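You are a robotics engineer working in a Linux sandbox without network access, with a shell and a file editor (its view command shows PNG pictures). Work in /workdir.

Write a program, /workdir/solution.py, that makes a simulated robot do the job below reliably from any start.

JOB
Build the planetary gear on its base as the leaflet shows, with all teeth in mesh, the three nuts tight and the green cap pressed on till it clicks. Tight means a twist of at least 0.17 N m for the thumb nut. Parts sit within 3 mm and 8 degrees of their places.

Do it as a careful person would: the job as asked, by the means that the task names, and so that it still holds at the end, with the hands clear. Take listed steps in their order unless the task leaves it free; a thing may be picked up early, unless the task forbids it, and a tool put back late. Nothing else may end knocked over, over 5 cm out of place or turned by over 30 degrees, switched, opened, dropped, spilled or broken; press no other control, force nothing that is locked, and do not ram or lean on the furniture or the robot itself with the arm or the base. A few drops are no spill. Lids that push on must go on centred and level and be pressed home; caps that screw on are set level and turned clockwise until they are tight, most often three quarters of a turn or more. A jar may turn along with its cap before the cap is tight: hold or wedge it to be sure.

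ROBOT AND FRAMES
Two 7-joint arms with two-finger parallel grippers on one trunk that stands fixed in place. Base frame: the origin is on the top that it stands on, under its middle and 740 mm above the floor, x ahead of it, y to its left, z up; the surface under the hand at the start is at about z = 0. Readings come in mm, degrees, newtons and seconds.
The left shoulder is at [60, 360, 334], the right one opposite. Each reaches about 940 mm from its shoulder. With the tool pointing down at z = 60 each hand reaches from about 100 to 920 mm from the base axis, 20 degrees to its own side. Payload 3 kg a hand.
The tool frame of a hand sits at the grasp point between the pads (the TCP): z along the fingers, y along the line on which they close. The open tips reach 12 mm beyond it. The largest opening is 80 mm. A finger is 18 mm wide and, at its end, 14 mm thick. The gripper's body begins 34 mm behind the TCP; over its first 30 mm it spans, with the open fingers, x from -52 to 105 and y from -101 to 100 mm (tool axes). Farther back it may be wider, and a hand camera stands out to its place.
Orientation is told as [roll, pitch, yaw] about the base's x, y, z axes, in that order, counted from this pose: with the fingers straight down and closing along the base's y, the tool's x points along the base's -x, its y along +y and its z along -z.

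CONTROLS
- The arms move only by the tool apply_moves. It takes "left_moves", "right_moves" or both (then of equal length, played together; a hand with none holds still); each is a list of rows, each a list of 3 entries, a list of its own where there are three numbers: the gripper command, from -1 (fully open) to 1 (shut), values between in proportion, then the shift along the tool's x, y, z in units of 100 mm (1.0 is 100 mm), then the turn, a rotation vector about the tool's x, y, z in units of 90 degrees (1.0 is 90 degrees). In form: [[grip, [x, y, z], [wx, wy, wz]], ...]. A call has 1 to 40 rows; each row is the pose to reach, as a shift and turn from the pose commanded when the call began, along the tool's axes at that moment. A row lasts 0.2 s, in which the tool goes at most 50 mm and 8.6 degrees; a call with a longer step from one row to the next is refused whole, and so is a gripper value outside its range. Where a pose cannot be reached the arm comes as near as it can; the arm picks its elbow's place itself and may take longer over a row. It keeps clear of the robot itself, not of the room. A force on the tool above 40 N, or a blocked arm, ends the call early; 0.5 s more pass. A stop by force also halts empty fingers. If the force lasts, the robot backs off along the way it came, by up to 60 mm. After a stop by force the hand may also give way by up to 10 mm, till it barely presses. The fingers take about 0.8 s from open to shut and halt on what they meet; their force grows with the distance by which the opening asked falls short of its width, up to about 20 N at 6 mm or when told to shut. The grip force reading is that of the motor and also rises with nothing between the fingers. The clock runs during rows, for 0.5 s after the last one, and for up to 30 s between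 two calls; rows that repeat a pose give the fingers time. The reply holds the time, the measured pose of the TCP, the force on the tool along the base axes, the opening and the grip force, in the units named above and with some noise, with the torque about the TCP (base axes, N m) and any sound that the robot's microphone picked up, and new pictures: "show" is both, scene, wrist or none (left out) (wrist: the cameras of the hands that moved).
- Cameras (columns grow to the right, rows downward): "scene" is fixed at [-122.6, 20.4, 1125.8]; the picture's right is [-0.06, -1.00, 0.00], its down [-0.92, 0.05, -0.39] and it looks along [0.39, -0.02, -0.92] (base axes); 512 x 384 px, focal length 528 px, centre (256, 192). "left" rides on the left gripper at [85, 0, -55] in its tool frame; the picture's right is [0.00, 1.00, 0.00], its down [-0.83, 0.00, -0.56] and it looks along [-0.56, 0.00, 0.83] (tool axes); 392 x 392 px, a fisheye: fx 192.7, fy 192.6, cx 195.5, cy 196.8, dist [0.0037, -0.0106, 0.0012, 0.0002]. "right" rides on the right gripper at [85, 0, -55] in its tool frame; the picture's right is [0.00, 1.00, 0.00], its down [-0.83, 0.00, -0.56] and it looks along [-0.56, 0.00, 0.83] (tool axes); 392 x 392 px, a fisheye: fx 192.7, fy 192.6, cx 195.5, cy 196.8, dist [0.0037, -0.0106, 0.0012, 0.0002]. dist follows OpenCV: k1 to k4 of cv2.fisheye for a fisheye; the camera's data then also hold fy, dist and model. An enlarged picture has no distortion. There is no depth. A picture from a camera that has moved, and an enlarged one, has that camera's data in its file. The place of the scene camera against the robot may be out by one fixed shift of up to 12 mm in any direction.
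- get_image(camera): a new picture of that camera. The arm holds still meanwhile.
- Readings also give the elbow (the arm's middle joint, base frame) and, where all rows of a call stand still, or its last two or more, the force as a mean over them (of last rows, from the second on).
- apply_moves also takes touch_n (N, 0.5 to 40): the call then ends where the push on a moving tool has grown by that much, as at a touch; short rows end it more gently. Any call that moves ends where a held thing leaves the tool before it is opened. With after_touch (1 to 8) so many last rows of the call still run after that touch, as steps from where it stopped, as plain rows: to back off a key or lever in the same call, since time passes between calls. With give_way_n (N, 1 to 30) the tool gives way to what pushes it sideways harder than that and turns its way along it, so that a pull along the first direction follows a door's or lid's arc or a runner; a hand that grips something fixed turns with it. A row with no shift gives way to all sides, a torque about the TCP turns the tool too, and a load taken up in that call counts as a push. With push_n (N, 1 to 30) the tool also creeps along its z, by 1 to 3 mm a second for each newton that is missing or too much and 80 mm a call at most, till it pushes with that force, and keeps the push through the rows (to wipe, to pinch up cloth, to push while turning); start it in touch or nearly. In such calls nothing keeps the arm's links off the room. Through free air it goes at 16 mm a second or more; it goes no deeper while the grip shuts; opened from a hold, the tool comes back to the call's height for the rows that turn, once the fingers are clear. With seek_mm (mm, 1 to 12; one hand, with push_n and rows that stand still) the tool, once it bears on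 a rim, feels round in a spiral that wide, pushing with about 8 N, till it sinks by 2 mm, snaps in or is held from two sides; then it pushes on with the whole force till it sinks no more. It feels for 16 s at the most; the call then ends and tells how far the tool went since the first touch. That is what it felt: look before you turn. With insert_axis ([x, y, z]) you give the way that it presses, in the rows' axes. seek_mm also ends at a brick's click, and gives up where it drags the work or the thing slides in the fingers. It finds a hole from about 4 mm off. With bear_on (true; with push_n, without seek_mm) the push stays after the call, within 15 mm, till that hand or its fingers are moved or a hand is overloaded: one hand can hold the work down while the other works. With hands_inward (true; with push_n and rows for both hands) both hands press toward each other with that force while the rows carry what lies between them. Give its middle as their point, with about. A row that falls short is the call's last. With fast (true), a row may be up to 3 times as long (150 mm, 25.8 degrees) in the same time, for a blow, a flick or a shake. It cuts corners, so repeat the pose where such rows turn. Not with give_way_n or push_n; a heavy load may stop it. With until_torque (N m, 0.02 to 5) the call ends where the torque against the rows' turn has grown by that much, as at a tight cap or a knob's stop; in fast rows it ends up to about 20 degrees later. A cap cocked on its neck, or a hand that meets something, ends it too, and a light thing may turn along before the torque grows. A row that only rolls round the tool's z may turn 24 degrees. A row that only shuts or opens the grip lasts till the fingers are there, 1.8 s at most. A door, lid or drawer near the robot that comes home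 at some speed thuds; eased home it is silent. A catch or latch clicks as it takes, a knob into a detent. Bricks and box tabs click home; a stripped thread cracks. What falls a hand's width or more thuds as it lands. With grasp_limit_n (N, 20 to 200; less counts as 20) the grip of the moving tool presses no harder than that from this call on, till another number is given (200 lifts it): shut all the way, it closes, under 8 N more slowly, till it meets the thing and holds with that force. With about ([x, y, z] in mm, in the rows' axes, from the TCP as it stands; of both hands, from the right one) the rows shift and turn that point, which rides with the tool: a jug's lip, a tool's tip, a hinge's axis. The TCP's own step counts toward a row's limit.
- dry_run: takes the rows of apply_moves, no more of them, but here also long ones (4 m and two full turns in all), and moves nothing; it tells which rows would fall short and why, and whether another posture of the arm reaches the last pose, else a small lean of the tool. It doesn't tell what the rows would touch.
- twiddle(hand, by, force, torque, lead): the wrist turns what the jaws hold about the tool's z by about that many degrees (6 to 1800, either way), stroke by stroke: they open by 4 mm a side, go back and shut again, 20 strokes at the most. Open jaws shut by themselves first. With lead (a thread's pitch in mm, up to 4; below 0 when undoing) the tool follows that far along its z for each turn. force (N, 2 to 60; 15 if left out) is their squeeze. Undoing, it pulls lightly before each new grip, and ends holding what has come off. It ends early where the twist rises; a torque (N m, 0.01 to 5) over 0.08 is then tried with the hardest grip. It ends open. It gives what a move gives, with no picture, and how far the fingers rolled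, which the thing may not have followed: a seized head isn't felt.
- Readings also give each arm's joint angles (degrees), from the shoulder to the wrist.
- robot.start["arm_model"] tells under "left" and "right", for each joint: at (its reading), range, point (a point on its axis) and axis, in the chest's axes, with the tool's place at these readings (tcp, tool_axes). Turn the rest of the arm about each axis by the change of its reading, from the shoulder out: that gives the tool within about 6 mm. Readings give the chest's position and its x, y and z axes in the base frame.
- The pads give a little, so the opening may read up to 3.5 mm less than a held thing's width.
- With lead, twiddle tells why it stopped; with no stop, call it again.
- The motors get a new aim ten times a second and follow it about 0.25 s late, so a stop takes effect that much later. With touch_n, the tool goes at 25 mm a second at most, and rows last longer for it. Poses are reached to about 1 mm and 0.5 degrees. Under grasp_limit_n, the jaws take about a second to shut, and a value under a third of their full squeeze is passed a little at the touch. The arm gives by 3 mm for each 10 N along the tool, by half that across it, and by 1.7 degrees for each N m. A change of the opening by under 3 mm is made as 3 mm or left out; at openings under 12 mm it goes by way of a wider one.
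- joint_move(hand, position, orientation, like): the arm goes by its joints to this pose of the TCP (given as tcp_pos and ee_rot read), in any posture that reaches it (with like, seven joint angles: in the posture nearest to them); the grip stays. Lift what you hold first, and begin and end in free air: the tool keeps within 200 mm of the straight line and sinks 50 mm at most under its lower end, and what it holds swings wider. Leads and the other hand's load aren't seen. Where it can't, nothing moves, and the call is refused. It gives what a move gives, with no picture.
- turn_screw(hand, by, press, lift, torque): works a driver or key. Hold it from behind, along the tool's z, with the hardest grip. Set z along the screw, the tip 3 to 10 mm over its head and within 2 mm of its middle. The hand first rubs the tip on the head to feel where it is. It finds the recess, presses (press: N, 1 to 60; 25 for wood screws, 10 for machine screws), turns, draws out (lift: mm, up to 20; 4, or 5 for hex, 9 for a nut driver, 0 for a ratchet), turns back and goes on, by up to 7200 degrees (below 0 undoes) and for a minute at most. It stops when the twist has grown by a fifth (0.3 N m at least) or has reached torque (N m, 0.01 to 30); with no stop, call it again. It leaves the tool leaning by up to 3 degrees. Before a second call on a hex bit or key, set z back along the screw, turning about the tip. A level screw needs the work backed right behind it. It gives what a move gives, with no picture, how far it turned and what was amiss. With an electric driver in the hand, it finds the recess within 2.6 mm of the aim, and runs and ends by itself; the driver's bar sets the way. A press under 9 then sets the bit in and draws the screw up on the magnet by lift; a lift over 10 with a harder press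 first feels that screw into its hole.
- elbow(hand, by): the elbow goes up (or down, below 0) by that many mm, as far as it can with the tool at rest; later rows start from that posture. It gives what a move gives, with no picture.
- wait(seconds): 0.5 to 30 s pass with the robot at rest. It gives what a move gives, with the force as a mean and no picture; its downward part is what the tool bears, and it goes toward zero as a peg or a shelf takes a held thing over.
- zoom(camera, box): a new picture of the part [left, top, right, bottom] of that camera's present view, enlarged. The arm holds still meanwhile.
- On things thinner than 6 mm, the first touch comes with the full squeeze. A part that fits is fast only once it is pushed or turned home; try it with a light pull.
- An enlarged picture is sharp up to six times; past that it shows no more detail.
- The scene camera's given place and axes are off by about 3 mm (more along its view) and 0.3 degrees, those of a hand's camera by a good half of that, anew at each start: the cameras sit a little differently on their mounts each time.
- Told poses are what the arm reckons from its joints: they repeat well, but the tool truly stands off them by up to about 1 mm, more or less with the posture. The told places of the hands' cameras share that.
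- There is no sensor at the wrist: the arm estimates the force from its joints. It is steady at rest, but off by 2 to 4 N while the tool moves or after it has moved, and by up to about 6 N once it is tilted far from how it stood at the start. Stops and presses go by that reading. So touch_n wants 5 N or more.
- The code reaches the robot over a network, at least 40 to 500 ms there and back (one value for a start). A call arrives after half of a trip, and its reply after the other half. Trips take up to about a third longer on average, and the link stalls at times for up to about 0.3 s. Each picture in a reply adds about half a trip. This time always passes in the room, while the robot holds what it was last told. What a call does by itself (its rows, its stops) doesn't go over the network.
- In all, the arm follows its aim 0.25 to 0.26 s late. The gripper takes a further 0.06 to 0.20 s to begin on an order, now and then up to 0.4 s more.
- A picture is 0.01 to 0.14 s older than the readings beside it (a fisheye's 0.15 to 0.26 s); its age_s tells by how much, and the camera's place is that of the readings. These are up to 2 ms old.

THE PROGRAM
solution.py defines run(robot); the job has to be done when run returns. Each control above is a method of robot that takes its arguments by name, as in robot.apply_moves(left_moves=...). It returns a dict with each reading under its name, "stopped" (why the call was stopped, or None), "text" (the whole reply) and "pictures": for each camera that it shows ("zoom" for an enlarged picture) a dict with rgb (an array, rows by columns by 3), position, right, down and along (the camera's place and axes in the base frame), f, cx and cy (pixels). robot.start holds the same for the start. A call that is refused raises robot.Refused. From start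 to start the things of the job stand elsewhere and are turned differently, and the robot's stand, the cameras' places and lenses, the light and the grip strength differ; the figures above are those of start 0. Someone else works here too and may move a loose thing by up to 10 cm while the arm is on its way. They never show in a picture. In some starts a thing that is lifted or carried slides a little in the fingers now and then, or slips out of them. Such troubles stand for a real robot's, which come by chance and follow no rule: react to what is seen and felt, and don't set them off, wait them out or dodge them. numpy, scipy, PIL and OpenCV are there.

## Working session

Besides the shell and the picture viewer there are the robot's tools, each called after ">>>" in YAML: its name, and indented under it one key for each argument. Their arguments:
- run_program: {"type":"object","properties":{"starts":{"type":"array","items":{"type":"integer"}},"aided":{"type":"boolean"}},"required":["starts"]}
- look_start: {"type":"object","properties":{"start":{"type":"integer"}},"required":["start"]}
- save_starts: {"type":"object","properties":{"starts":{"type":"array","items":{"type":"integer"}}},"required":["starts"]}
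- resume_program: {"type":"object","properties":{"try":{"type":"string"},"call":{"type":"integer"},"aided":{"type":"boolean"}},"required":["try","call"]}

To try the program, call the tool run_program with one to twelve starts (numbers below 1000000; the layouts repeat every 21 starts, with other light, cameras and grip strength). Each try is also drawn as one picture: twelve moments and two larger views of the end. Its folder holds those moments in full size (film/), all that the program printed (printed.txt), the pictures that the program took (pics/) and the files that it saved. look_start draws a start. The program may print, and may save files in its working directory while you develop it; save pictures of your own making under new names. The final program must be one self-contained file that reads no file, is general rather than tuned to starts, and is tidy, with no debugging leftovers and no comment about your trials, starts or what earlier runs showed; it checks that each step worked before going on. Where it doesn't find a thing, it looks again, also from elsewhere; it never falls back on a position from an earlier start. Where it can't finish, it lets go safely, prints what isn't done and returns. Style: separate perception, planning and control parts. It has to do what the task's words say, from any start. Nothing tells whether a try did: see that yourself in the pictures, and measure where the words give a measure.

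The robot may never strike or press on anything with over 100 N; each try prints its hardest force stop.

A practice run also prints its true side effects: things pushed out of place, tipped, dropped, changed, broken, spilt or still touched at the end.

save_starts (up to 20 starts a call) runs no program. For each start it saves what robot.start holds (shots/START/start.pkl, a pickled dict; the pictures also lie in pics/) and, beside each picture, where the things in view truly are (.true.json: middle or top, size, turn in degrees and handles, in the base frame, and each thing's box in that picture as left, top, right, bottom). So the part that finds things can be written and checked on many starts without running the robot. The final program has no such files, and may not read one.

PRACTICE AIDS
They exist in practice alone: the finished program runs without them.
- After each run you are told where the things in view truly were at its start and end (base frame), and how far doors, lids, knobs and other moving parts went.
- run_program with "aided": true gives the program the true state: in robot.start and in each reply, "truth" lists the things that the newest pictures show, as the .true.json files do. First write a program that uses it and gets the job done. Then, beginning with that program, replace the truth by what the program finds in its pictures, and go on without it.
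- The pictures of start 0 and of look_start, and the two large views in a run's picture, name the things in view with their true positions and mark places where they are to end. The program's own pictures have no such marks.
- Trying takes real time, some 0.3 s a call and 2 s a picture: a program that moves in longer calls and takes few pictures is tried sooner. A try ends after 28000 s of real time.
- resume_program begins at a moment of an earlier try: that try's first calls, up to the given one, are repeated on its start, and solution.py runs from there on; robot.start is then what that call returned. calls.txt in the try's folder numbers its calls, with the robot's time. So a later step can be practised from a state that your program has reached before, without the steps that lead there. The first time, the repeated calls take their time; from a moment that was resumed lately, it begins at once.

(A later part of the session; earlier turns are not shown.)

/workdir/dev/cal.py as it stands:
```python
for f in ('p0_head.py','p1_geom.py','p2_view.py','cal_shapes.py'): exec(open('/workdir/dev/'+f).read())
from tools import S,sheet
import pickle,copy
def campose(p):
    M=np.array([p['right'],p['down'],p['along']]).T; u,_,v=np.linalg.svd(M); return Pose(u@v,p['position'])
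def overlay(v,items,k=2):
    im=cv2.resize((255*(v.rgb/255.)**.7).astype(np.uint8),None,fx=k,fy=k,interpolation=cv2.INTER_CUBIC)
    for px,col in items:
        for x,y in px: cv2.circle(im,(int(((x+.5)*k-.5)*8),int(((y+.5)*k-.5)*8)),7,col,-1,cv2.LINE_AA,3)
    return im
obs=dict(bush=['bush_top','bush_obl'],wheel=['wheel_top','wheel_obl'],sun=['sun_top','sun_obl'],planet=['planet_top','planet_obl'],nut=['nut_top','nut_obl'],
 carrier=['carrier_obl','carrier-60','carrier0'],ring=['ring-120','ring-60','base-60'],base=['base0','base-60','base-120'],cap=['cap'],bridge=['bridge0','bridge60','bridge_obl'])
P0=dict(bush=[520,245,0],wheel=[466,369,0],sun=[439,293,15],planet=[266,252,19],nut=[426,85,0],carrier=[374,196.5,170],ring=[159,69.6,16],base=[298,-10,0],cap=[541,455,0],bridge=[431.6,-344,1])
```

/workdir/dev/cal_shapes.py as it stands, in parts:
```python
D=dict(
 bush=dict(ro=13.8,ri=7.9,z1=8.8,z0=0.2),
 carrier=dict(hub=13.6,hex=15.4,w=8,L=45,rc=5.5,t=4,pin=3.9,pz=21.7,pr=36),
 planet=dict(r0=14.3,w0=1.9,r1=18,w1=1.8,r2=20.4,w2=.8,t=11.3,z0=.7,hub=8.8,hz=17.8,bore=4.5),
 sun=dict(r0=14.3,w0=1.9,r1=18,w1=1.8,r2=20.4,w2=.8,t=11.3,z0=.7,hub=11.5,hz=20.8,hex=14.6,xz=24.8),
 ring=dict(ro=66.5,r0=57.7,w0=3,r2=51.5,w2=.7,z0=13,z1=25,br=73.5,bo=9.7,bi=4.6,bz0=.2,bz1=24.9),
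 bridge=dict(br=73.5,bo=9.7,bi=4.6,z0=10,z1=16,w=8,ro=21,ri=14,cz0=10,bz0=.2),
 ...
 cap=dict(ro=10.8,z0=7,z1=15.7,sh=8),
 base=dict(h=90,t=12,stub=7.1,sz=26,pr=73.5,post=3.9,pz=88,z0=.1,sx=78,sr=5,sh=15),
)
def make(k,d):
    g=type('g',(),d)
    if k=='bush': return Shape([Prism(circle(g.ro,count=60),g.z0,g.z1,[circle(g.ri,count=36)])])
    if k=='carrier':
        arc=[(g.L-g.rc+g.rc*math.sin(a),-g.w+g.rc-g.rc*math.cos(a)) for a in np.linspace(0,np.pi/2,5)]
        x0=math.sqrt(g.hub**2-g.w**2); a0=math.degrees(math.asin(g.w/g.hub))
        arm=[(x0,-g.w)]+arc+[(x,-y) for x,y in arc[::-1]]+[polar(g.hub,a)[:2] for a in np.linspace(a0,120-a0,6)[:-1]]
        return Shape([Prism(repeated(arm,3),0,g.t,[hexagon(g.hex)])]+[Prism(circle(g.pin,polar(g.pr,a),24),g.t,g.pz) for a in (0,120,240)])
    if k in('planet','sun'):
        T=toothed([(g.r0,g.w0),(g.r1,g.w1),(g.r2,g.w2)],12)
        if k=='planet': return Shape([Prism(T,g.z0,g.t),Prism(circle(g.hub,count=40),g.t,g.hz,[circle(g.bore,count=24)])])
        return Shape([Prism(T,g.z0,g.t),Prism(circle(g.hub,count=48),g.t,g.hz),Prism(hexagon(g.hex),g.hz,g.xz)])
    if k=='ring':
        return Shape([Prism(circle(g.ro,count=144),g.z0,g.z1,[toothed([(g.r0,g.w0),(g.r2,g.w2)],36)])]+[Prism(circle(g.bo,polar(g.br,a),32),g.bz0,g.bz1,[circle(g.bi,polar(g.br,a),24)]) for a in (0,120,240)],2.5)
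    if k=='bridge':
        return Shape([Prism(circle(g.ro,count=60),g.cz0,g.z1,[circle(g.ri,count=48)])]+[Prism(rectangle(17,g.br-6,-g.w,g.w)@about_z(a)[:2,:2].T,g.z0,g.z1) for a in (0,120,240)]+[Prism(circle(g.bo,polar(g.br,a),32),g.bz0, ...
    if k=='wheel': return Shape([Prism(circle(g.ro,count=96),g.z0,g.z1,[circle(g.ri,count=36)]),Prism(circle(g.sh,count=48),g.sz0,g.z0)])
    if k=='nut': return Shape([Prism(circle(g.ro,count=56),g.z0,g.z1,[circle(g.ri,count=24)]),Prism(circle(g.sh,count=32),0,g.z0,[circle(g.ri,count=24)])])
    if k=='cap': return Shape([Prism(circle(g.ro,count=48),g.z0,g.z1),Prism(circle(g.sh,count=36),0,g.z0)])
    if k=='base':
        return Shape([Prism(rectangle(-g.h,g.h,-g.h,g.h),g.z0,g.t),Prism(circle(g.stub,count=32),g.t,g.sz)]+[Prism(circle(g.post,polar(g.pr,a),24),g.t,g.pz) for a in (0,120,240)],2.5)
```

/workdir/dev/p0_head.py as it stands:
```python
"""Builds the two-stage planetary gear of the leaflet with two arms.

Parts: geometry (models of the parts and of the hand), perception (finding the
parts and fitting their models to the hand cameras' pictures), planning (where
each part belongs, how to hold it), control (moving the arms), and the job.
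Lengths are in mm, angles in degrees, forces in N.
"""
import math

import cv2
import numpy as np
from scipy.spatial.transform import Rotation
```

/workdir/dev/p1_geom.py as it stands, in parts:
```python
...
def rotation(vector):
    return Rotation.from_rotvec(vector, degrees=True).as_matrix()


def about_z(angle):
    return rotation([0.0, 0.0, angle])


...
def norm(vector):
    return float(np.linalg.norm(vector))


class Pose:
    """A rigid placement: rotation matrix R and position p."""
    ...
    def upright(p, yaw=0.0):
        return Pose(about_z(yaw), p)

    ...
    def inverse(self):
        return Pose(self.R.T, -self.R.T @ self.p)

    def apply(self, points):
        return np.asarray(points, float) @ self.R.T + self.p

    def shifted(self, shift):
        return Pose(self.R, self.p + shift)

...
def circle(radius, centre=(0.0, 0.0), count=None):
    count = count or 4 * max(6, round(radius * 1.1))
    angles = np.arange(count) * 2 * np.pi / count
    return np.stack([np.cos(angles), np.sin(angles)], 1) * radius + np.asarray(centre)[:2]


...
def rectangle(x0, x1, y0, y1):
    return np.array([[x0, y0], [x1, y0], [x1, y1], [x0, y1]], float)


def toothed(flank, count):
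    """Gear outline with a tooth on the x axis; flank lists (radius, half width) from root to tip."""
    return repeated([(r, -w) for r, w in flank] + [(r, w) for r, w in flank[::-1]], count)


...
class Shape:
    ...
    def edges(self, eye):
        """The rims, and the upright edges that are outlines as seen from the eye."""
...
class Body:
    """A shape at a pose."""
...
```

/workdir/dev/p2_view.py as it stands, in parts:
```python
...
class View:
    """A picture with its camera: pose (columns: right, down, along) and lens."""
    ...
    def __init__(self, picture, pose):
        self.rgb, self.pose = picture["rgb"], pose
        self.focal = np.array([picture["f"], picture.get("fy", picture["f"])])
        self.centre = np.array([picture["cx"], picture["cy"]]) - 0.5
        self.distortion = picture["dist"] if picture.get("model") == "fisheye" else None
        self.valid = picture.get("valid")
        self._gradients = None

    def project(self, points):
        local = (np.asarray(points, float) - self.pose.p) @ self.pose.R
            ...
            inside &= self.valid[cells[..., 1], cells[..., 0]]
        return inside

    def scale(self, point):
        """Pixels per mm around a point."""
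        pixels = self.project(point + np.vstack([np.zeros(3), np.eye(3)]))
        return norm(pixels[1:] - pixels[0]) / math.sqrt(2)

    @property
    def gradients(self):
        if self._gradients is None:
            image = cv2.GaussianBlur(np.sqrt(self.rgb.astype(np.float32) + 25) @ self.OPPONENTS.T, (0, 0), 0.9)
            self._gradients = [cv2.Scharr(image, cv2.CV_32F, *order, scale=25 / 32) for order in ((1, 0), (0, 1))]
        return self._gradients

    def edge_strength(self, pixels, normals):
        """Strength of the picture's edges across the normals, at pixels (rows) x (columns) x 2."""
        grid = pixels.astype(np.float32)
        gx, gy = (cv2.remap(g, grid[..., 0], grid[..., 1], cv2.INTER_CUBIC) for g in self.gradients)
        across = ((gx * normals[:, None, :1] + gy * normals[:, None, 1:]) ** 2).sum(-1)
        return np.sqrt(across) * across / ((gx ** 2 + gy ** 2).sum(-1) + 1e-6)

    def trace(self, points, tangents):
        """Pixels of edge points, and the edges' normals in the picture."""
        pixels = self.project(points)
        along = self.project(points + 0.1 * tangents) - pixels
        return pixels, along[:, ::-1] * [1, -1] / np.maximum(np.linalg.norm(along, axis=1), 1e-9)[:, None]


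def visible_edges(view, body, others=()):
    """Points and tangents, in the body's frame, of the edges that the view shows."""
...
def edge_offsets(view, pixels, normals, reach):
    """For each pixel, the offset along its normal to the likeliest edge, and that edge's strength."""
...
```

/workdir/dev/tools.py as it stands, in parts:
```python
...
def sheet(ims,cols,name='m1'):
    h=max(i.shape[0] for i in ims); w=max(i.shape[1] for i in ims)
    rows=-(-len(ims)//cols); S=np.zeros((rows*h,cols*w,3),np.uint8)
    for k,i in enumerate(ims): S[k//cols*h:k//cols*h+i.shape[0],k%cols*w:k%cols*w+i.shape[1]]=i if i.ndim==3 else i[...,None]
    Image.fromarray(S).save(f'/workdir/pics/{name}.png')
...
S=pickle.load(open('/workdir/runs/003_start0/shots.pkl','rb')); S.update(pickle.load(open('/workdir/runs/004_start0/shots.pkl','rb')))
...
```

View /workdir/pics/m1.png

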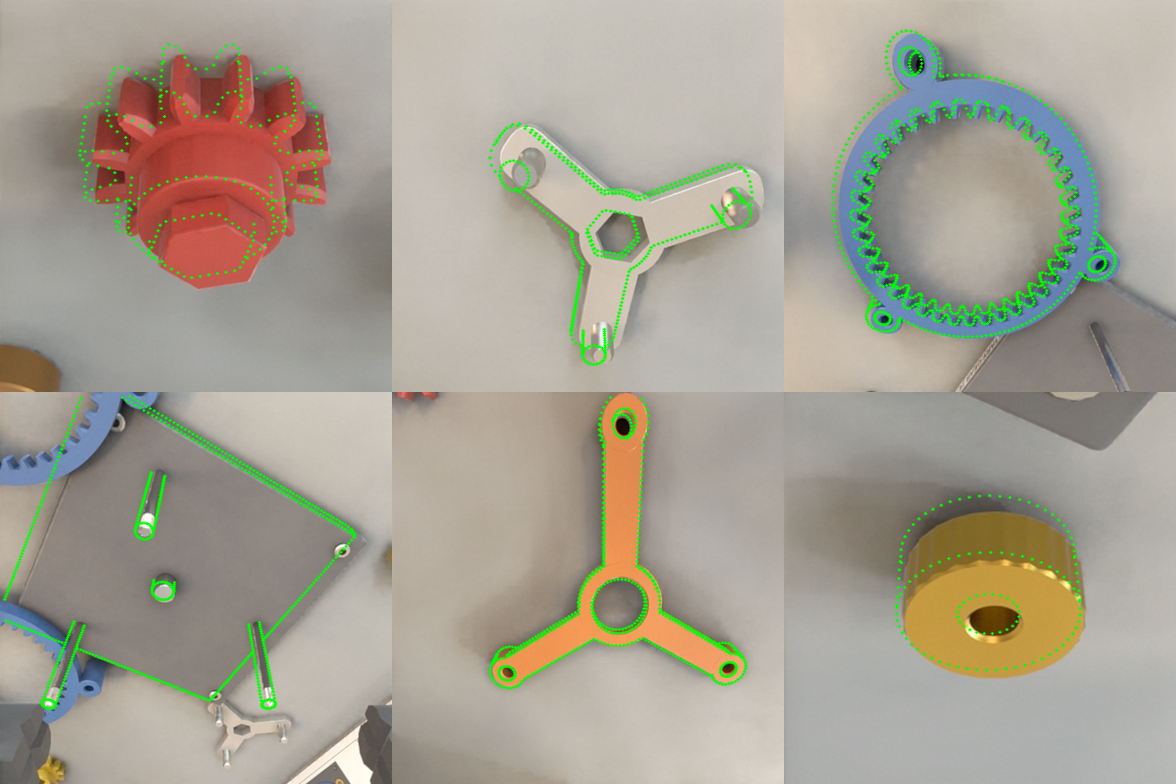

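```bash
cd /workdir/dev; python3 - <<'E'
import re
s=open('cal_shapes.py').read()
s=s.replace("base=dict(h=90,t=12,stub=7.1,sz=26,pr=73.5,post=3.9,pz=88,z0=.1,sx=78,sr=5,sh=15)","base=dict(h=90,xa=-80,xb=98,t=12,stub=6.5,sz=26,pr=73.5,post=3.,pz=88,z0=.1)")
s=s.replace("rectangle(-g.h,g.h,-g.h,g.h)","rectangle(g.xa,g.xb,-g.h,g.h)")
s=s.replace("[toothed([(g.r0,g.w0),(g.r2,g.w2)],36)]","[toothed([(g.r2,g.w2),(g.r0,g.w0)],36)@about_z(5)[:2,:2].T]").replace("r0=57.7,w0=3,r2=51.5,w2=.7","r0=57.7,w0=2,r2=51.5,w2=3.8")
open('cal_shapes.py','w').write(s)
E
cat > bundle.py <<'E'
exec(open('/workdir/dev/cal.py').read())
from scipy.spatial import cKDTree
def bundle(obs,S,P0,D,armof,cam0=None,sched=((9,0),(7,0),(5,0),(4,1),(3,1),(3,1),(2,1),(2,1),(2,1)),sig=.25,kind=lambda k:k,dsig=1.0):
    names=[];prior=[];x0=[]
    def add(n,s,v=0): names.append(n);prior.append(s);x0.append(v)
    for a in sorted(set(armof(n) for ns in obs.values() for n in ns)):
        for i in range(6): add((a,i),2 if i<3 else .2,0 if cam0 is None else cam0[a][i])
    for k,ns in obs.items():
        for i in range(4): add((k,'P',i),(5,5,.4,5)[i],(P0[k][0],P0[k][1],0,P0[k][2])[i])
        for n in ns:
            if (n,'v',0) not in names:
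                for i in range(3): add((n,'v',i),sig)
    for kk in set(kind(k) for k in obs):
        for d,v in D[kk].items(): add((kk,'D',d),dsig,v)
    I={n:i for i,n in enumerate(names)}; x0=np.array(x0,float); x=x0.copy(); prior=np.array(prior,float)
    def view(n,x):
        c=campose(S[n]); a=armof(n); e=np.array([x[I[a,i]] for i in range(6)])
        return (c@Pose(rotation(e[3:]),e[:3])).shifted([x[I[n,'v',i]] for i in range(3)])
    def pose(k,x): return Pose.upright([x[I[k,'P',i]] for i in range(3)],x[I[k,'P',3]])
    V={n:View(S[n],view(n,x)) for ns in obs.values() for n in ns}
    for reach,dims in sched:
        H=np.diag(1/prior**2); g=-(x-x0)/prior**2; out={}
        for k,ns in obs.items():
            kk=kind(k); d={q:x[I[kk,'D',q]] for q in D[kk]}; sh=make(kk,d)
            alt={q:make(kk,{**d,q:d[q]+.02}) for q in d} if dims else {}
            for n in ns:
                v=V[n]; v.pose=view(n,x); b=Body(sh,pose(k,x)); p,t=visible_edges(v,b)
                u,nr=v.trace(b.pose.apply(p),t@b.pose.R.T); sc=v.scale(b.pose.p)
                rr=reach*max(1,sc/4); off,st=edge_offsets(v,u,nr,rr)
                w=np.minimum(st/8,1)/(1+(off/(.4*rr))**2)**2/(max(.4,.06*sc)**2*max(1,len(u)/60))
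                J=np.zeros((len(u),len(x)))
                for key in [(armof(n),i) for i in range(6)]+[(k,'P',i) for i in range(4)]+[(n,'v',i) for i in range(3)]:
                    y=x.copy(); y[I[key]]+=.01; v.pose=view(n,y); J[:,I[key]]=((v.project(pose(k,y).apply(p))-u)*nr).sum(1)/.01
                v.pose=view(n,x); eye=b.pose.inverse().apply(v.pose.p)
                for q,s2 in alt.items():
                    p2,t2,_=s2.edges(eye); dist,j=cKDTree(np.c_[p2,t2]).query(np.c_[p,t]); dd=p2[j]-p; dd-=t*(dd*t).sum(1)[:,None]; dd[np.linalg.norm(dd,axis=1)>.06]=0
                    J[:,I[kk,'D',q]]=((v.project(b.pose.apply(p+dd))-u)*nr).sum(1)/.02
                H+=J.T@(J*w[:,None]); g+=J.T@(w*off); out[k,n]=(u,nr,off,st)
        x+=np.linalg.solve(H,g)
    sd=np.sqrt(np.diag(np.linalg.inv(H)))
    return {n:(x[i],sd[i]) for n,i in I.items()},V,out
def report(X,obs,D):
    for a in 'LR':
        if (a,0) in X: print(a,[f'{X[a,i][0]:.2f}±{X[a,i][1]:.2f}' for i in range(6)])
    for k in obs: print(k,[round(float(X[k,'P',i][0]),2) for i in range(4)],[[round(float(X[n,'v',i][0]),2) for i in range(3)] for n in obs[k]])
    for k in D:
        if (k,'D',list(D[k])[0]) in X: print(k,' '.join(f"{q}={X[k,'D',q][0]:.2f}({X[k,'D',q][1]:.2f})" for q in D[k]))
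if __name__=='__main__':
    P0.update(sun=[440,294,15],carrier=[375,198,170],nut=[427.5,85.5,0],ring=[160,71,16],base=[299,-9.5,0])
    X,V,out=bundle(obs,S,P0,D,lambda n:'R' if n.startswith('bridge') else 'L')
    report(X,obs,D); pickle.dump(X,open('X0.pkl','wb'))
    ims=[overlay(V[n],[(u[st>5],(0,255,0)),(u[st<=5],(0,0,255))],1) for (k,n),(u,nr,off,st) in out.items()]
    sheet(ims[:12],4); sheet(ims[12:],4,'m2')
E
time python3 bundle.py
```

```text
L ['-1.06±0.24', '0.38±0.22', '0.23±0.28', '0.29±0.03', '-0.08±0.05', '-0.08±0.05']
R ['0.14±0.48', '0.23±0.47', '-1.54±0.82', '0.14±0.08', '0.06±0.13', '0.00±0.17']
bush [520.02, 245.54, -0.01, -0.4] [[0.31, -0.1, -0.29], [-0.31, 0.1, 0.29]]
wheel [466.32, 370.43, -0.13, -0.32] [[0.03, -0.18, 0.06], [-0.03, 0.17, -0.01]]
sun [440.1, 293.34, 0.01, 15.05] [[0.09, 0.15, -0.33], [-0.09, -0.15, 0.32]]
planet [265.47, 251.29, 0.34, 20.03] [[0.15, 0.69, 0.05], [-0.15, -0.69, -0.18]]
nut [426.94, 85.07, 0.34, -4.54] [[0.11, 0.01, -0.07], [-0.11, -0.01, -0.06]]
carrier [375.23, 197.63, -0.39, 169.59] [[0.11, 0.04, 0.23], [-0.33, 0.2, -0.06], [0.23, -0.24, -0.02]]
ring [160.02, 69.97, -0.02, 16.27] [[0.13, -0.49, 0.12], [-0.19, 0.58, -0.12], [-0.18, 0.34, -0.15]]
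base [297.83, -10.18, -0.12, 0.19] [[0.35, -0.16, 0.14], [-0.18, 0.34, -0.15], [-0.11, -0.26, 0.06]]
cap [538.76, 453.85, -0.0, -0.42] [[0.01, 0.0, 0.0]]
bridge [430.57, -344.19, -0.06, 1.33] [[-0.44, -0.15, -0.4], [0.11, 0.12, 0.16], [0.33, 0.03, 0.27]]
bush ro=14.04(0.04) ri=7.81(0.02) z1=8.73(0.46) z0=0.18(0.47)
carrier hub=14.20(0.06) hex=15.58(0.10) w=8.07(0.03) L=45.34(0.14) rc=6.01(0.16) t=5.32(0.08) pin=4.03(0.03) pz=22.36(0.14) pr=36.28(0.11)
planet r0=13.87(0.07) w0=1.57(0.07) r1=17.68(0.18) w1=1.95(0.05) r2=20.15(0.09) w2=0.67(0.07) t=11.37(0.44) z0=2.06(0.47) hub=8.51(0.06) hz=18.51(0.44) bore=4.55(0.06)
sun r0=14.43(0.05) w0=2.03(0.04) r1=17.28(0.11) w1=2.31(0.03) r2=20.24(0.06) w2=0.97(0.04) t=10.21(0.39) z0=1.38(0.40) hub=11.74(0.04) hz=20.43(0.38) hex=14.70(0.07) xz=25.66(0.38)
ring ro=66.52(0.15) r0=57.36(0.15) w0=1.82(0.13) r2=52.17(0.13) w2=3.62(0.11) z0=14.85(0.47) z1=24.04(0.43) br=74.16(0.17) bo=9.43(0.07) bi=3.56(0.08) bz0=-0.06(0.73) bz1=24.13(0.46)
bridge br=73.84(0.28) bo=9.49(0.06) bi=3.54(0.05) z0=10.28(0.50) z1=14.84(0.49) w=8.10(0.05) ro=22.03(0.10) ri=14.17(0.08) cz0=10.57(0.51) bz0=0.13(0.52)
wheel ro=25.96(0.07) z0=15.05(0.45) z1=27.52(0.42) sh=13.70(0.41) ri=8.05(0.04) sz0=-0.30(0.59)
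nut ro=11.98(0.03) z0=3.63(0.23) z1=12.74(0.23) sh=7.50(1.00) ri=3.94(0.02)
cap ro=10.68(0.06) z0=7.80(0.19) z1=16.13(0.19) sh=7.48(0.16)
base h=90.22(0.17) xa=-80.78(0.19) xb=98.06(0.20) t=11.83(0.44) stub=6.65(0.12) sz=27.10(0.48) pr=74.47(0.14) post=2.85(0.05) pz=87.33(0.40) z0=-0.89(0.63)
real	0m7.018s
user	0m11.473s
sys	0m0.230s
```

View /workdir/pics/m1.png

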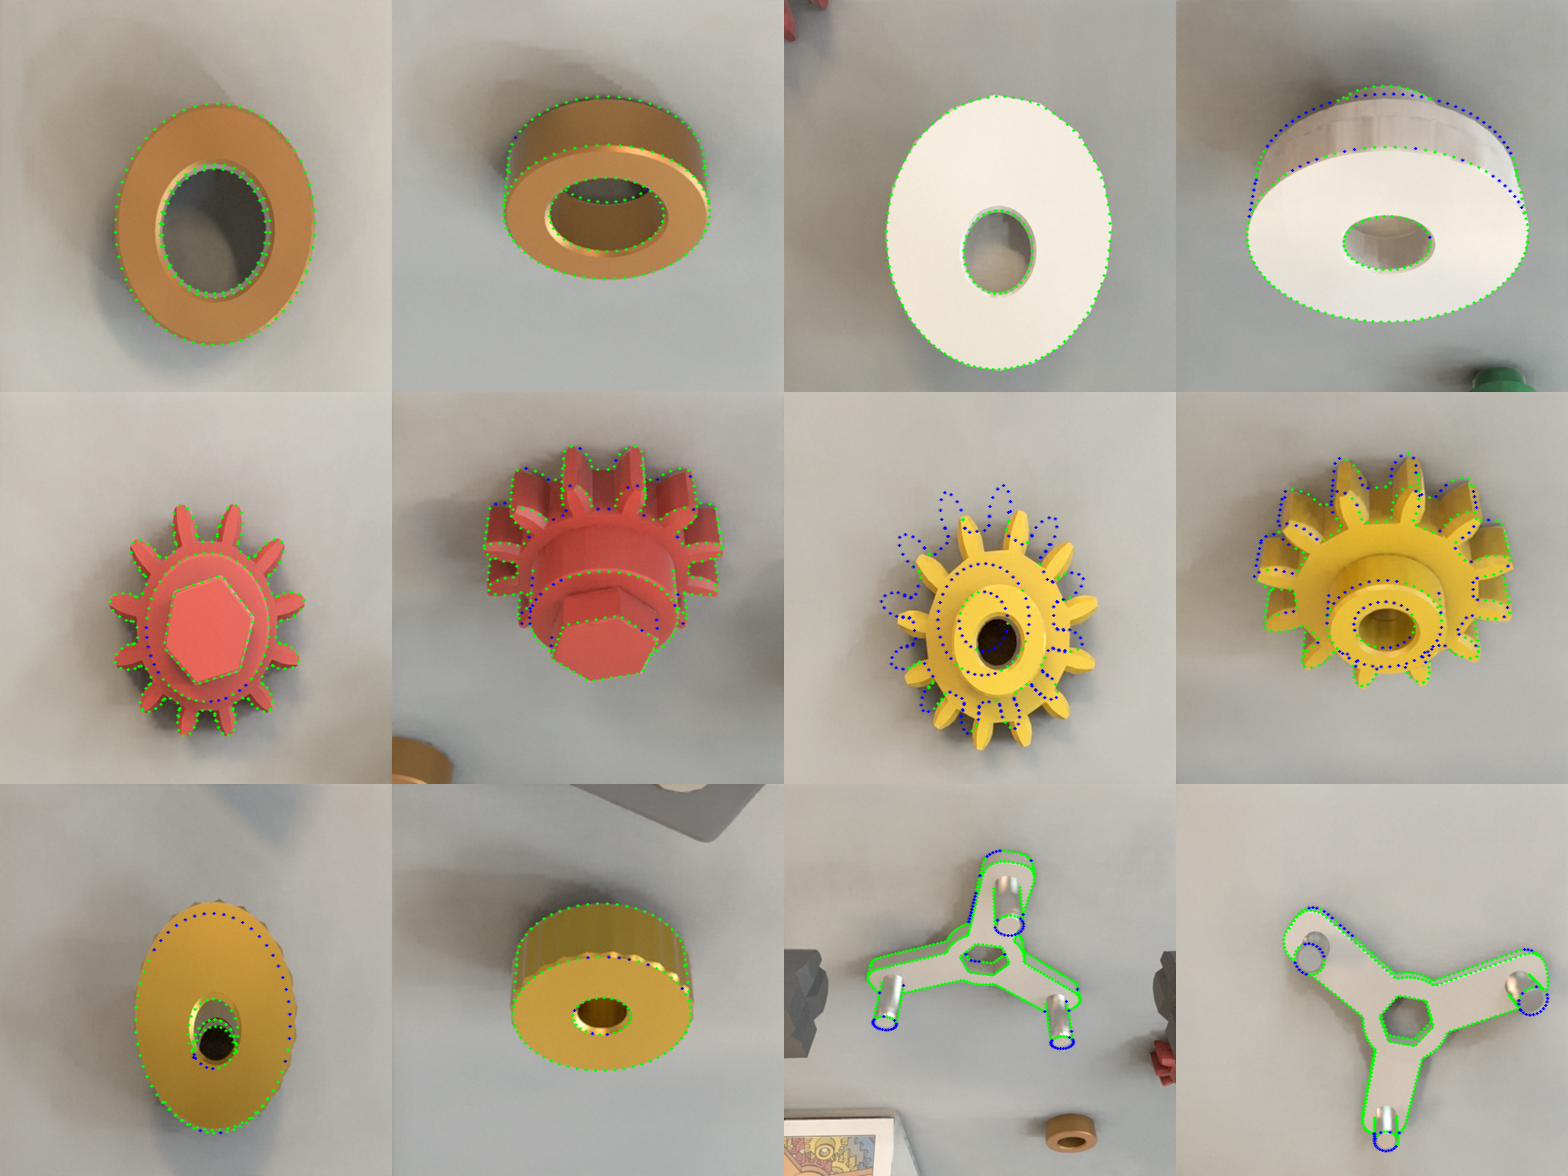

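View /workdir/pics/m2.png

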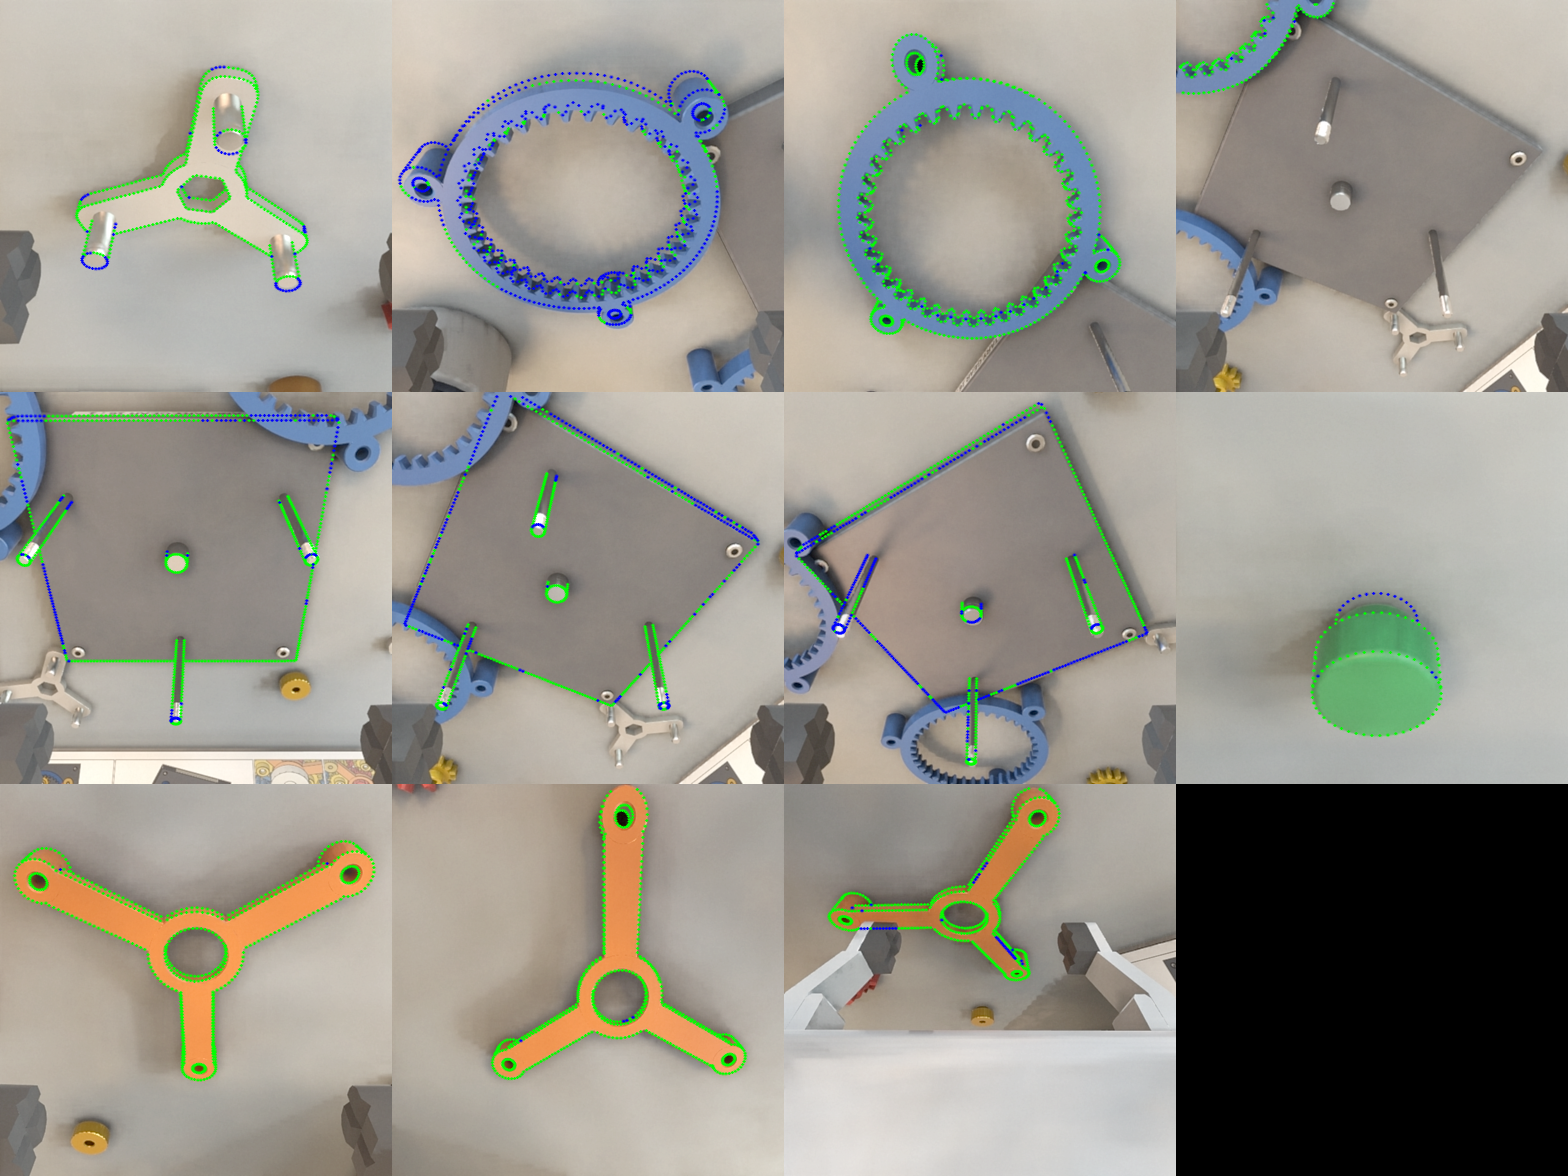

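```bash
cd /workdir/dev; python3 - <<'E'
s=open('p2_view.py').read()
s=s.replace('''        self._gradients = None

''','''
''',1)
a=s.index('    @property\n    def gradients'); b=s.index('    def edge_strength')
s=s[:a]+'''    @cached_property
    def gradients(self):
        image = cv2.GaussianBlur(np.sqrt(self.rgb.astype(np.float32) + 25) @ self.OPPONENTS.T, (0, 0), 0.9)
        return [cv2.Scharr(image, cv2.CV_32F, *order, scale=25 / 32) for order in ((1, 0), (0, 1))]

    @cached_property
    def faint(self):
        """Edge strength that just stands out from the picture's grain."""
        gx, gy = self.gradients
        strength = np.sqrt((gx ** 2 + gy ** 2).sum(-1))
        return 1.0 + 2.5 * float(np.percentile(strength[strength > 0], 30))

    def edge_maps(self, slack):
        """For each direction, how surely such an edge lies within slack pixels (0 to 1)."""
        gx, gy = self.gradients
        total = (gx ** 2 + gy ** 2).sum(-1) + 1e-6
        maps = []
        for angle in np.arange(self.BINS) * np.pi / self.BINS:
            across = ((gx * math.cos(angle) + gy * math.sin(angle)) ** 2).sum(-1)
            strength = np.sqrt(across) * (across / total) ** 3
            sure = strength / (strength + 2 * self.faint)
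            if slack > 0.7:
                size = 2 * round(slack) + 1
                sure = (sure + cv2.dilate(sure, cv2.getStructuringElement(cv2.MORPH_ELLIPSE, (size, size)))) / 2
            maps.append(np.pad(sure[1:-1, 1:-1], 1))
        return np.array(maps)

'''+s[b:]
s+='''

def search(view, bodies, others, shifts, turns, slack):
    """Moves the bodies together by that turn (about the first one) and shift at which their edges
    fall best on the picture's. slack (mm) is how far an edge may be off. Returns the score, 0 to 1."""
    starts = [body.pose for body in bodies]
    centre = starts[0].p
    maps = view.edge_maps(slack * view.scale(centre))
    best = (0.0, starts)
    for turn in turns:
        poses = [Pose(turn @ start.R, centre + turn @ (start.p - centre)) for start in starts]
        for body, pose in zip(bodies, poses):
            body.pose = pose
        edges = [visible_edges(view, body, list(bodies) + list(others)) for body in bodies]
        points = np.vstack([pose.apply(p) for pose, (p, _) in zip(poses, edges)])
        tangents = np.vstack([t @ pose.R.T for pose, (_, t) in zip(poses, edges)])
        if len(points) < 12:
            continue
        every = slice(None, None, 1 + len(points) // 500)
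        pixels, normals = view.trace(points[every], tangents[every])
        bins = np.round(np.arctan2(normals[:, 1], normals[:, 0]) / np.pi * view.BINS).astype(int) % view.BINS
        slopes = np.stack([view.project(points[every] + step) - pixels for step in np.eye(3)]).reshape(3, -1)
        cells = np.round(pixels + (shifts @ slopes).reshape(len(shifts), -1, 2)).astype(int)
        cells = np.clip(cells, 0, np.array(maps.shape[:0:-1]) - 1)
        scores = maps[bins, cells[..., 1], cells[..., 0]].mean(1)
        if scores.max() > best[0]:
            best = (float(scores.max()), [pose.shifted(shifts[scores.argmax()]) for pose in poses])
    for body, pose in zip(bodies, best[1]):
        body.pose = pose
    return best[0]


def grid(step, *spans):
    """Shifts on a grid; each span is a vector, covered in both directions."""
    axes = [np.outer(np.linspace(-1, 1, 2 * math.ceil(norm(span) / step) + 1), span) for span in spans]
    return np.array([sum(parts) for parts in itertools.product(*axes)])


def turns_about(axis, span, step):
    return [rotation(np.asarray(axis) * angle) for angle in np.arange(-span, span + step / 2, step)]


class Freedom:
    """A small motion that some bodies may have made together, away from where they are expected.
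    spread: standard deviations of the shifts along and the turns about the frame's axes."""

    def __init__(self, bodies, spread, frame):
        self.bodies, self.frame = bodies, frame
        self.spread = np.maximum(np.array(spread, float), 1e-3)
        self.amount = np.zeros(6)

    def slopes(self, points):
        """Motion of the points for each unit of the six amounts."""
        axes = self.frame.R.T[:, None]
        return np.concatenate([np.broadcast_to(axes, (3, len(points), 3)),
                               np.cross(axes, points - self.frame.p) * np.pi / 180])

    def advance(self, step):
        self.amount += step
        motion = self.frame @ Pose(rotation(step[3:]), step[:3]) @ self.frame.inverse()
        for body in self.bodies:
            body.pose = motion @ body.pose
        self.frame = self.frame.shifted(self.frame.R @ step[:3])


def refine(view, freedoms, others=(), reaches=(1.6, 1.2, 0.9, 0.7, 0.5, 0.5, 0.5)):
    """Fits the bodies of the freedoms to the picture's edges, looking within reaches (mm) of them.
    Returns, for each body, the share of its visible edges that the picture bears out."""
    bodies = list({id(body): body for freedom in freedoms for body in freedom.bodies}.values())
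    prior = np.concatenate([freedom.spread ** -2 for freedom in freedoms])
    support = {}
    for stage, reach in enumerate(reaches):
        if stage % 3 == 0:
            edges = [visible_edges(view, body, bodies + list(others)) for body in bodies]
        matrix = np.diag(prior)
        pull = -prior * np.concatenate([freedom.amount for freedom in freedoms])
        for body, (points, tangents) in zip(bodies, edges):
            support[body] = 0.0
            if len(points) < 8:
                continue
            points = body.pose.apply(points)
            pixels, normals = view.trace(points, tangents @ body.pose.R.T)
            scale = view.scale(points.mean(0))
            window = max(reach * scale, 1.0 + reach)
            offsets, strength = edge_offsets(view, pixels, normals, window)
            noise = max(0.3, 0.1 * scale) * math.sqrt(max(1.0, len(points) / 80))
            weights = (np.clip(strength / view.faint - 0.5, 0, 3) / 3
                       / (1 + (offsets / (0.6 * window)) ** 2) ** 2 / noise ** 2)
            gain = np.stack([((view.project(points + 0.1 * step) - pixels) * normals).sum(1) * 10
                             for step in np.eye(3)], 1)
            slopes = np.concatenate([(freedom.slopes(points) * gain).sum(-1) * (body in freedom.bodies)
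                                     for freedom in freedoms])
            matrix += slopes * weights @ slopes.T
            pull += slopes @ (weights * offsets)
            support[body] = float(np.mean((strength > view.faint) & (np.abs(offsets) < max(0.9, 0.4 * scale))))
        for freedom, step in zip(freedoms, np.linalg.solve(matrix, pull).reshape(-1, 6)):
            freedom.advance(step)
    return support
'''
open('p2_view.py','w').write(s)
s=open('p0_head.py').read()
s=s.replace("import math\n","import itertools\nimport math\nfrom functools import cached_property\n")
open('p0_head.py','w').write(s)
s=open('cal_shapes.py').read()
a=s.index('D=dict('); b=s.index('def make')
s='''D=dict(
 bush=dict(ro=13.9,ri=7.8,z1=8.8,z0=0.2),
 carrier=dict(hub=14,hex=15.5,w=8,L=45,rc=6,t=4.2,pin=3.9,pz=21.4,pr=36),
 planet=dict(r0=14.3,w0=2,r1=17.3,w1=2.2,r2=20.3,w2=.9,t=10.5,z0=1.4,hub=8.8,hz=17.8,bore=4.5),
 sun=dict(r0=14.3,w0=2,r1=17.3,w1=2.2,r2=20.3,w2=.9,t=10.5,z0=1.4,hub=11.7,hz=19.8,hex=14.6,xz=24.8),
 ring=dict(ro=66.3,r0=57.3,w0=1.8,r2=52,w2=3.6,z0=14,z1=24.8,br=74,bo=9.4,bi=3.6,bz0=.2,bz1=24.8),
 bridge=dict(br=74,bo=9.4,bi=3.6,z0=10.5,z1=15.8,w=8,ro=22,ri=14.2,cz0=10.5,bz0=.2),
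 wheel=dict(ro=25.9,z0=16.5,z1=27.9,sh=13.5,ri=8.1,sz0=.2),
 nut=dict(ro=12.2,z0=3.5,z1=12.8,sh=7.5,ri=4.0),
 cap=dict(ro=10.7,z0=7.5,z1=15.7,sh=7.5),
 base=dict(h=90,xa=-80,xb=98,t=12,stub=6.8,sz=26,pr=74,post=2.9,pz=87.5,z0=.1),
)
'''+s[b:]
open('cal_shapes.py','w').write(s)
E
cat > b2.py <<'E'
exec(open('/workdir/dev/bundle.py').read().split("if __name__")[0])
P0.update(sun=[440,294,15],carrier=[375,198,170],nut=[427.5,85.5,0],ring=[160,71,16],base=[299,-9.5,0],cap=[540,454,0])
obs['ring']=obs['ring'][:2]
import time
for k,ns in obs.items():
    sh=make(k,D[k]); ps=[]
    for n in ns:
        t=time.time()
        v=View(S[n],campose(S[n])); b=Body(sh,Pose.upright(P0[k][:2]+[0],P0[k][2]))
        sc=search(v,[b],[],grid(.7,[5,0,0],[0,5,0]),turns_about([0,0,1],3,1.5),.4)
        su=refine(v,[Freedom([b],[2,2,.01,0,0,3],b.pose)])
        p1=b.pose
        su2=refine(v,[Freedom([b],[3,3,3,0,0,3],b.pose)])
        print(k,n,round(sc,2),p1.p.round(2),round(p1.yaw,1),round(su[b],2),b.pose.p.round(2),round(su2[b],2),round(v.faint,1),round(time.time()-t,1))
E
python3 b2.py
```

```text
bush bush_top 0.79 [518.68 246.43   0.  ] -1.5 1.0 [518.71 246.43   1.26] 1.0 2.1 0.1
bush bush_obl 0.77 [519.36 246.16   0.  ] -2.5 0.94 [518.8  245.14   1.01] 0.99 2.0 0.1
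wheel wheel_top 0.84 [ 4.6580e+02  3.7186e+02 -1.0000e-02] -0.0 0.91 [ 4.6580e+02  3.7184e+02 -3.1000e-01] 0.95 1.9 0.1
wheel wheel_obl 0.75 [465.78 371.35   0.  ] -1.3 0.95 [4.6550e+02 3.7119e+02 2.8000e-01] 0.96 2.0 0.1
sun sun_top 0.75 [440.19 294.47   0.  ] 15.0 1.0 [440.2  294.48   1.24] 1.0 2.0 0.1
sun sun_obl 0.59 [440.37 294.72   0.  ] 15.0 0.8 [4.3990e+02 2.9472e+02 4.2000e-01] 0.8 2.2 0.1
planet planet_top 0.79 [268.79 254.83   0.  ] 19.0 0.98 [268.8 254.8   1.1] 0.98 2.0 0.1
planet planet_obl 0.63 [267.44 253.63   0.  ] 19.0 0.8 [267.2  253.63   0.69] 0.75 2.1 0.1
nut nut_top 0.71 [425.7   86.08   0.  ] -1.5 0.85 [425.79  86.29   1.28] 0.96 2.0 0.1
nut nut_obl 0.76 [427.57  86.78  -0.  ] 2.8 0.94 [428.17  87.14  -0.56] 0.98 2.0 0.1
carrier carrier_obl 0.57 [375.32 198.85  -0.  ] 169.4 0.55 [373.86 198.79   2.16] 0.71 2.1 0.1
carrier carrier-60 0.69 [377.   197.76   0.  ] 169.7 0.73 [376.54 198.23   2.15] 0.85 1.9 0.1
carrier carrier0 0.57 [375.31 199.19   0.  ] 169.4 0.58 [373.79 199.09   2.52] 0.76 2.0 0.1
ring ring-120 0.67 [160.61  66.33   0.  ] 16.2 0.57 [160.96  66.64   1.12] 0.71 2.5 0.1
ring ring-60 0.7 [161.69  69.67   0.  ] 16.1 0.73 [161.71  69.71   0.4 ] 0.73 2.3 0.1
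base base0 0.49 [297.33  -8.51   0.  ] 0.1 0.58 [297.08  -8.35   1.62] 0.66 2.3 0.1
base base-60 0.47 [299.32 -10.75   0.  ] -0.0 0.56 [299.26 -10.08   1.53] 0.64 2.2 0.1
base base-120 0.51 [298.79 -13.39   0.  ] 0.2 0.5 [298.85 -12.98   1.88] 0.6 2.3 0.1
cap cap 0.65 [539.73 455.06   0.  ] -0.0 0.95 [538.47 455.03   1.12] 0.93 1.9 0.1
bridge bridge0 0.78 [ 431.15 -344.27   -0.  ] 1.4 0.76 [ 432.18 -344.34   -1.81] 0.93 2.2 0.1
bridge bridge60 0.83 [ 431.28 -344.21   -0.  ] 1.1 0.62 [ 431.41 -343.38   -2.75] 0.84 2.1 0.1
bridge bridge_obl 0.64 [ 429.07 -343.61   -0.  ] 1.3 0.57 [ 430.95 -345.02   -2.29] 0.87 2.1 0.1
```

```bash
cd /workdir/dev; python3 - <<'E'
s=open('bundle.py').read()
s=s.replace("    V={n:View(S[n],view(n,x)) for ns in obs.values() for n in ns}\n","""    V={n:View(S[n],view(n,x)) for ns in obs.values() for n in ns}
    for k,ns in obs.items():
        sh=make(kind(k),D[kind(k)])
        for n in ns:
            v=V[n]; b=Body(sh,pose(k,x))
            search(v,[b],[],grid(.7,[5,0,0],[0,5,0]),[np.eye(3)],.4); refine(v,[Freedom([b],[3,3,3,0,0,.1],b.pose)])
            for i in range(3): x[I[n,'v',i]]=(pose(k,x).p-b.pose.p)[i]
""")
s=s.replace("sched=((9,0),(7,0),(5,0),(4,1),(3,1),(3,1),(2,1),(2,1),(2,1))","sched=((3,0),(3,0),(3,1),(3,1),(3,1),(2,1),(2,1),(2,1))")
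s=s.replace("ring=[160,71,16],base=[299,-9.5,0])","ring=[160,71,16],base=[299,-9.5,0],planet=[268,254,19],cap=[540,454,0]); obs['ring']=obs['ring'][:2]")
s=s.replace("    sheet(ims[:12],4); sheet(ims[12:],4,'m2')","    sheet([ims[i] for i in (3,6,7,8,12,13,15,17)],4)")
s=s.replace("dsig=1.0","dsig=0.6")
open('bundle.py','w').write(s)
E
python3 bundle.py
cat > f1.py <<'E'
exec(open('/workdir/dev/cal.py').read())
X=pickle.load(open('X0.pkl','rb')); e=np.array([X['L',i][0] for i in range(6)]); C=Pose(rotation(e[3:]),e[:3])
def plane(v,o,ex,ey,hx,hy,ppm,grid=5):
    a=(np.arange(int(2*hx*ppm))+.5)/ppm-hx; b=(np.arange(int(2*hy*ppm))+.5)/ppm-hy
    X,Y=np.meshgrid(a,-b); P=o+X[...,None]*ex+Y[...,None]*ey
    u=v.project(P).astype(np.float32)
    im=cv2.remap(v.rgb,u[...,0],u[...,1],cv2.INTER_CUBIC); im=(255*(im/255.)**.55).astype(np.uint8)
    for g in np.arange(-(hx//grid)*grid,hx+.01,grid):
        for h in np.arange(-(hy//grid)*grid,hy+.01,grid):
            cv2.circle(im,(int((g+hx)*ppm),int((hy-h)*ppm)),2 if (g%10==0 and h%10==0) else 1,(255,0,0) if (g==0 or h==0) else (0,255,255),-1)
    return im
ims=[]
for n in ('cap_held','sun_held'):
    p=S[n]; v=View(p,campose(p)@C); o,R=p['tcp']
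    ims.append(plane(v,o+R[:,0]*9,R[:,1],R[:,2],38,25,10))
p=S['bridge_obl']; c=campose(p); T=c@Pose(np.array([[0,1,0],[-.8267,0,-.5626],[-.5626,0,.8267]]).T,[85,0,-55]).inverse()
e=np.array([X['R',i][0] for i in range(6)]); v=View(p,c@Pose(rotation(e[3:]),e[:3]))
ims.append(plane(v,T.p+T.R[:,0]*9,T.R[:,1],T.R[:,2],76,45,5))
st=pickle.load(open('/workdir/shots/0/start.pkl','rb')); p=st['pictures']['left'];c=campose(p); T=c@Pose(np.array([[0,1,0],[-.8267,0,-.5626],[-.5626,0,.8267]]).T,[85,0,-55]).inverse()
ims.append(plane(View(p,c@C),T.p+T.R[:,0]*9,T.R[:,1],T.R[:,2],76,45,5))
sheet(ims,2,'m2')
E
python3 f1.py
```

```text
L ['-2.68±0.24', '-0.11±0.22', '0.65±0.28', '0.18±0.03', '0.01±0.05', '-0.24±0.06']
R ['0.10±0.48', '0.37±0.43', '-1.91±0.74', '0.13±0.08', '0.06±0.13', '0.00±0.17']
bush [521.29, 244.77, -0.2, -0.0] [[0.1, -0.09, -0.16], [-0.11, 0.09, 0.24]]
wheel [467.03, 369.15, -0.43, -1.24] [[-0.17, -0.07, 0.15], [0.17, 0.07, 0.01]]
sun [440.05, 291.87, -0.16, 15.19] [[-0.04, 0.33, -0.14], [0.04, -0.33, 0.2]]
planet [268.45, 251.45, -0.53, 19.23] [[-0.29, -0.42, 0.05], [0.29, 0.43, 0.16]]
nut [427.44, 83.86, 0.84, -5.19] [[0.14, 0.04, -0.96], [-0.14, -0.03, 0.63]]
carrier [374.2, 196.57, -0.03, 169.78] [[-0.05, 0.25, 0.16], [0.08, -0.27, -0.04], [-0.03, 0.02, -0.12]]
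ring [158.95, 68.47, 0.2, 16.38] [[0.06, 0.15, -0.26], [-0.06, -0.15, 0.18]]
base [296.93, -11.18, 0.29, 0.31] [[-0.06, -0.06, 0.04], [0.01, -0.1, 0.06], [0.06, 0.17, -0.22]]
cap [537.92, 452.53, 0.03, -2.48] [[0.01, 0.0, -0.01]]
bridge [430.57, -344.23, -0.08, 1.33] [[-0.44, -0.16, -0.39], [0.11, 0.12, 0.18], [0.33, 0.04, 0.24]]
bush ro=14.03(0.04) ri=7.80(0.02) z1=8.56(0.34) z0=-0.00(0.35)
carrier hub=14.12(0.06) hex=15.49(0.10) w=8.03(0.03) L=45.09(0.14) rc=6.03(0.16) t=5.24(0.08) pin=4.02(0.03) pz=22.27(0.14) pr=36.04(0.11)
planet r0=14.52(0.05) w0=2.08(0.04) r1=17.44(0.11) w1=2.31(0.03) r2=20.49(0.07) w2=0.94(0.04) t=9.93(0.31) z0=1.10(0.33) hub=9.04(0.04) hz=17.48(0.30) bore=4.35(0.03)
sun r0=14.43(0.05) w0=2.05(0.04) r1=17.37(0.10) w1=2.31(0.03) r2=20.23(0.06) w2=0.96(0.04) t=9.88(0.27) z0=1.26(0.28) hub=11.85(0.04) hz=19.59(0.27) hex=14.81(0.06) xz=25.41(0.27)
ring ro=66.14(0.16) r0=57.13(0.16) w0=1.81(0.13) r2=52.06(0.14) w2=3.34(0.10) z0=15.20(0.31) z1=24.67(0.29) br=74.07(0.18) bo=9.53(0.07) bi=3.51(0.06) bz0=0.36(0.38) bz1=24.03(0.30)
bridge br=73.91(0.26) bo=9.50(0.06) bi=3.53(0.05) z0=10.55(0.32) z1=15.11(0.31) w=8.11(0.04) ro=22.06(0.10) ri=14.19(0.08) cz0=10.82(0.33) bz0=0.35(0.35)
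wheel ro=25.88(0.07) z0=16.20(0.31) z1=27.59(0.30) sh=13.75(0.24) ri=7.96(0.04) sz0=-0.16(0.38)
nut ro=12.00(0.03) z0=3.56(0.17) z1=12.62(0.17) sh=7.50(0.60) ri=4.00(0.02)
cap ro=10.61(0.06) z0=8.06(0.18) z1=16.32(0.17) sh=7.04(0.14)
base h=89.94(0.16) xa=-80.27(0.17) xb=97.90(0.19) t=12.12(0.32) stub=6.71(0.11) sz=26.87(0.35) pr=74.18(0.13) post=2.82(0.04) pz=87.37(0.30) z0=-0.11(0.45)
```

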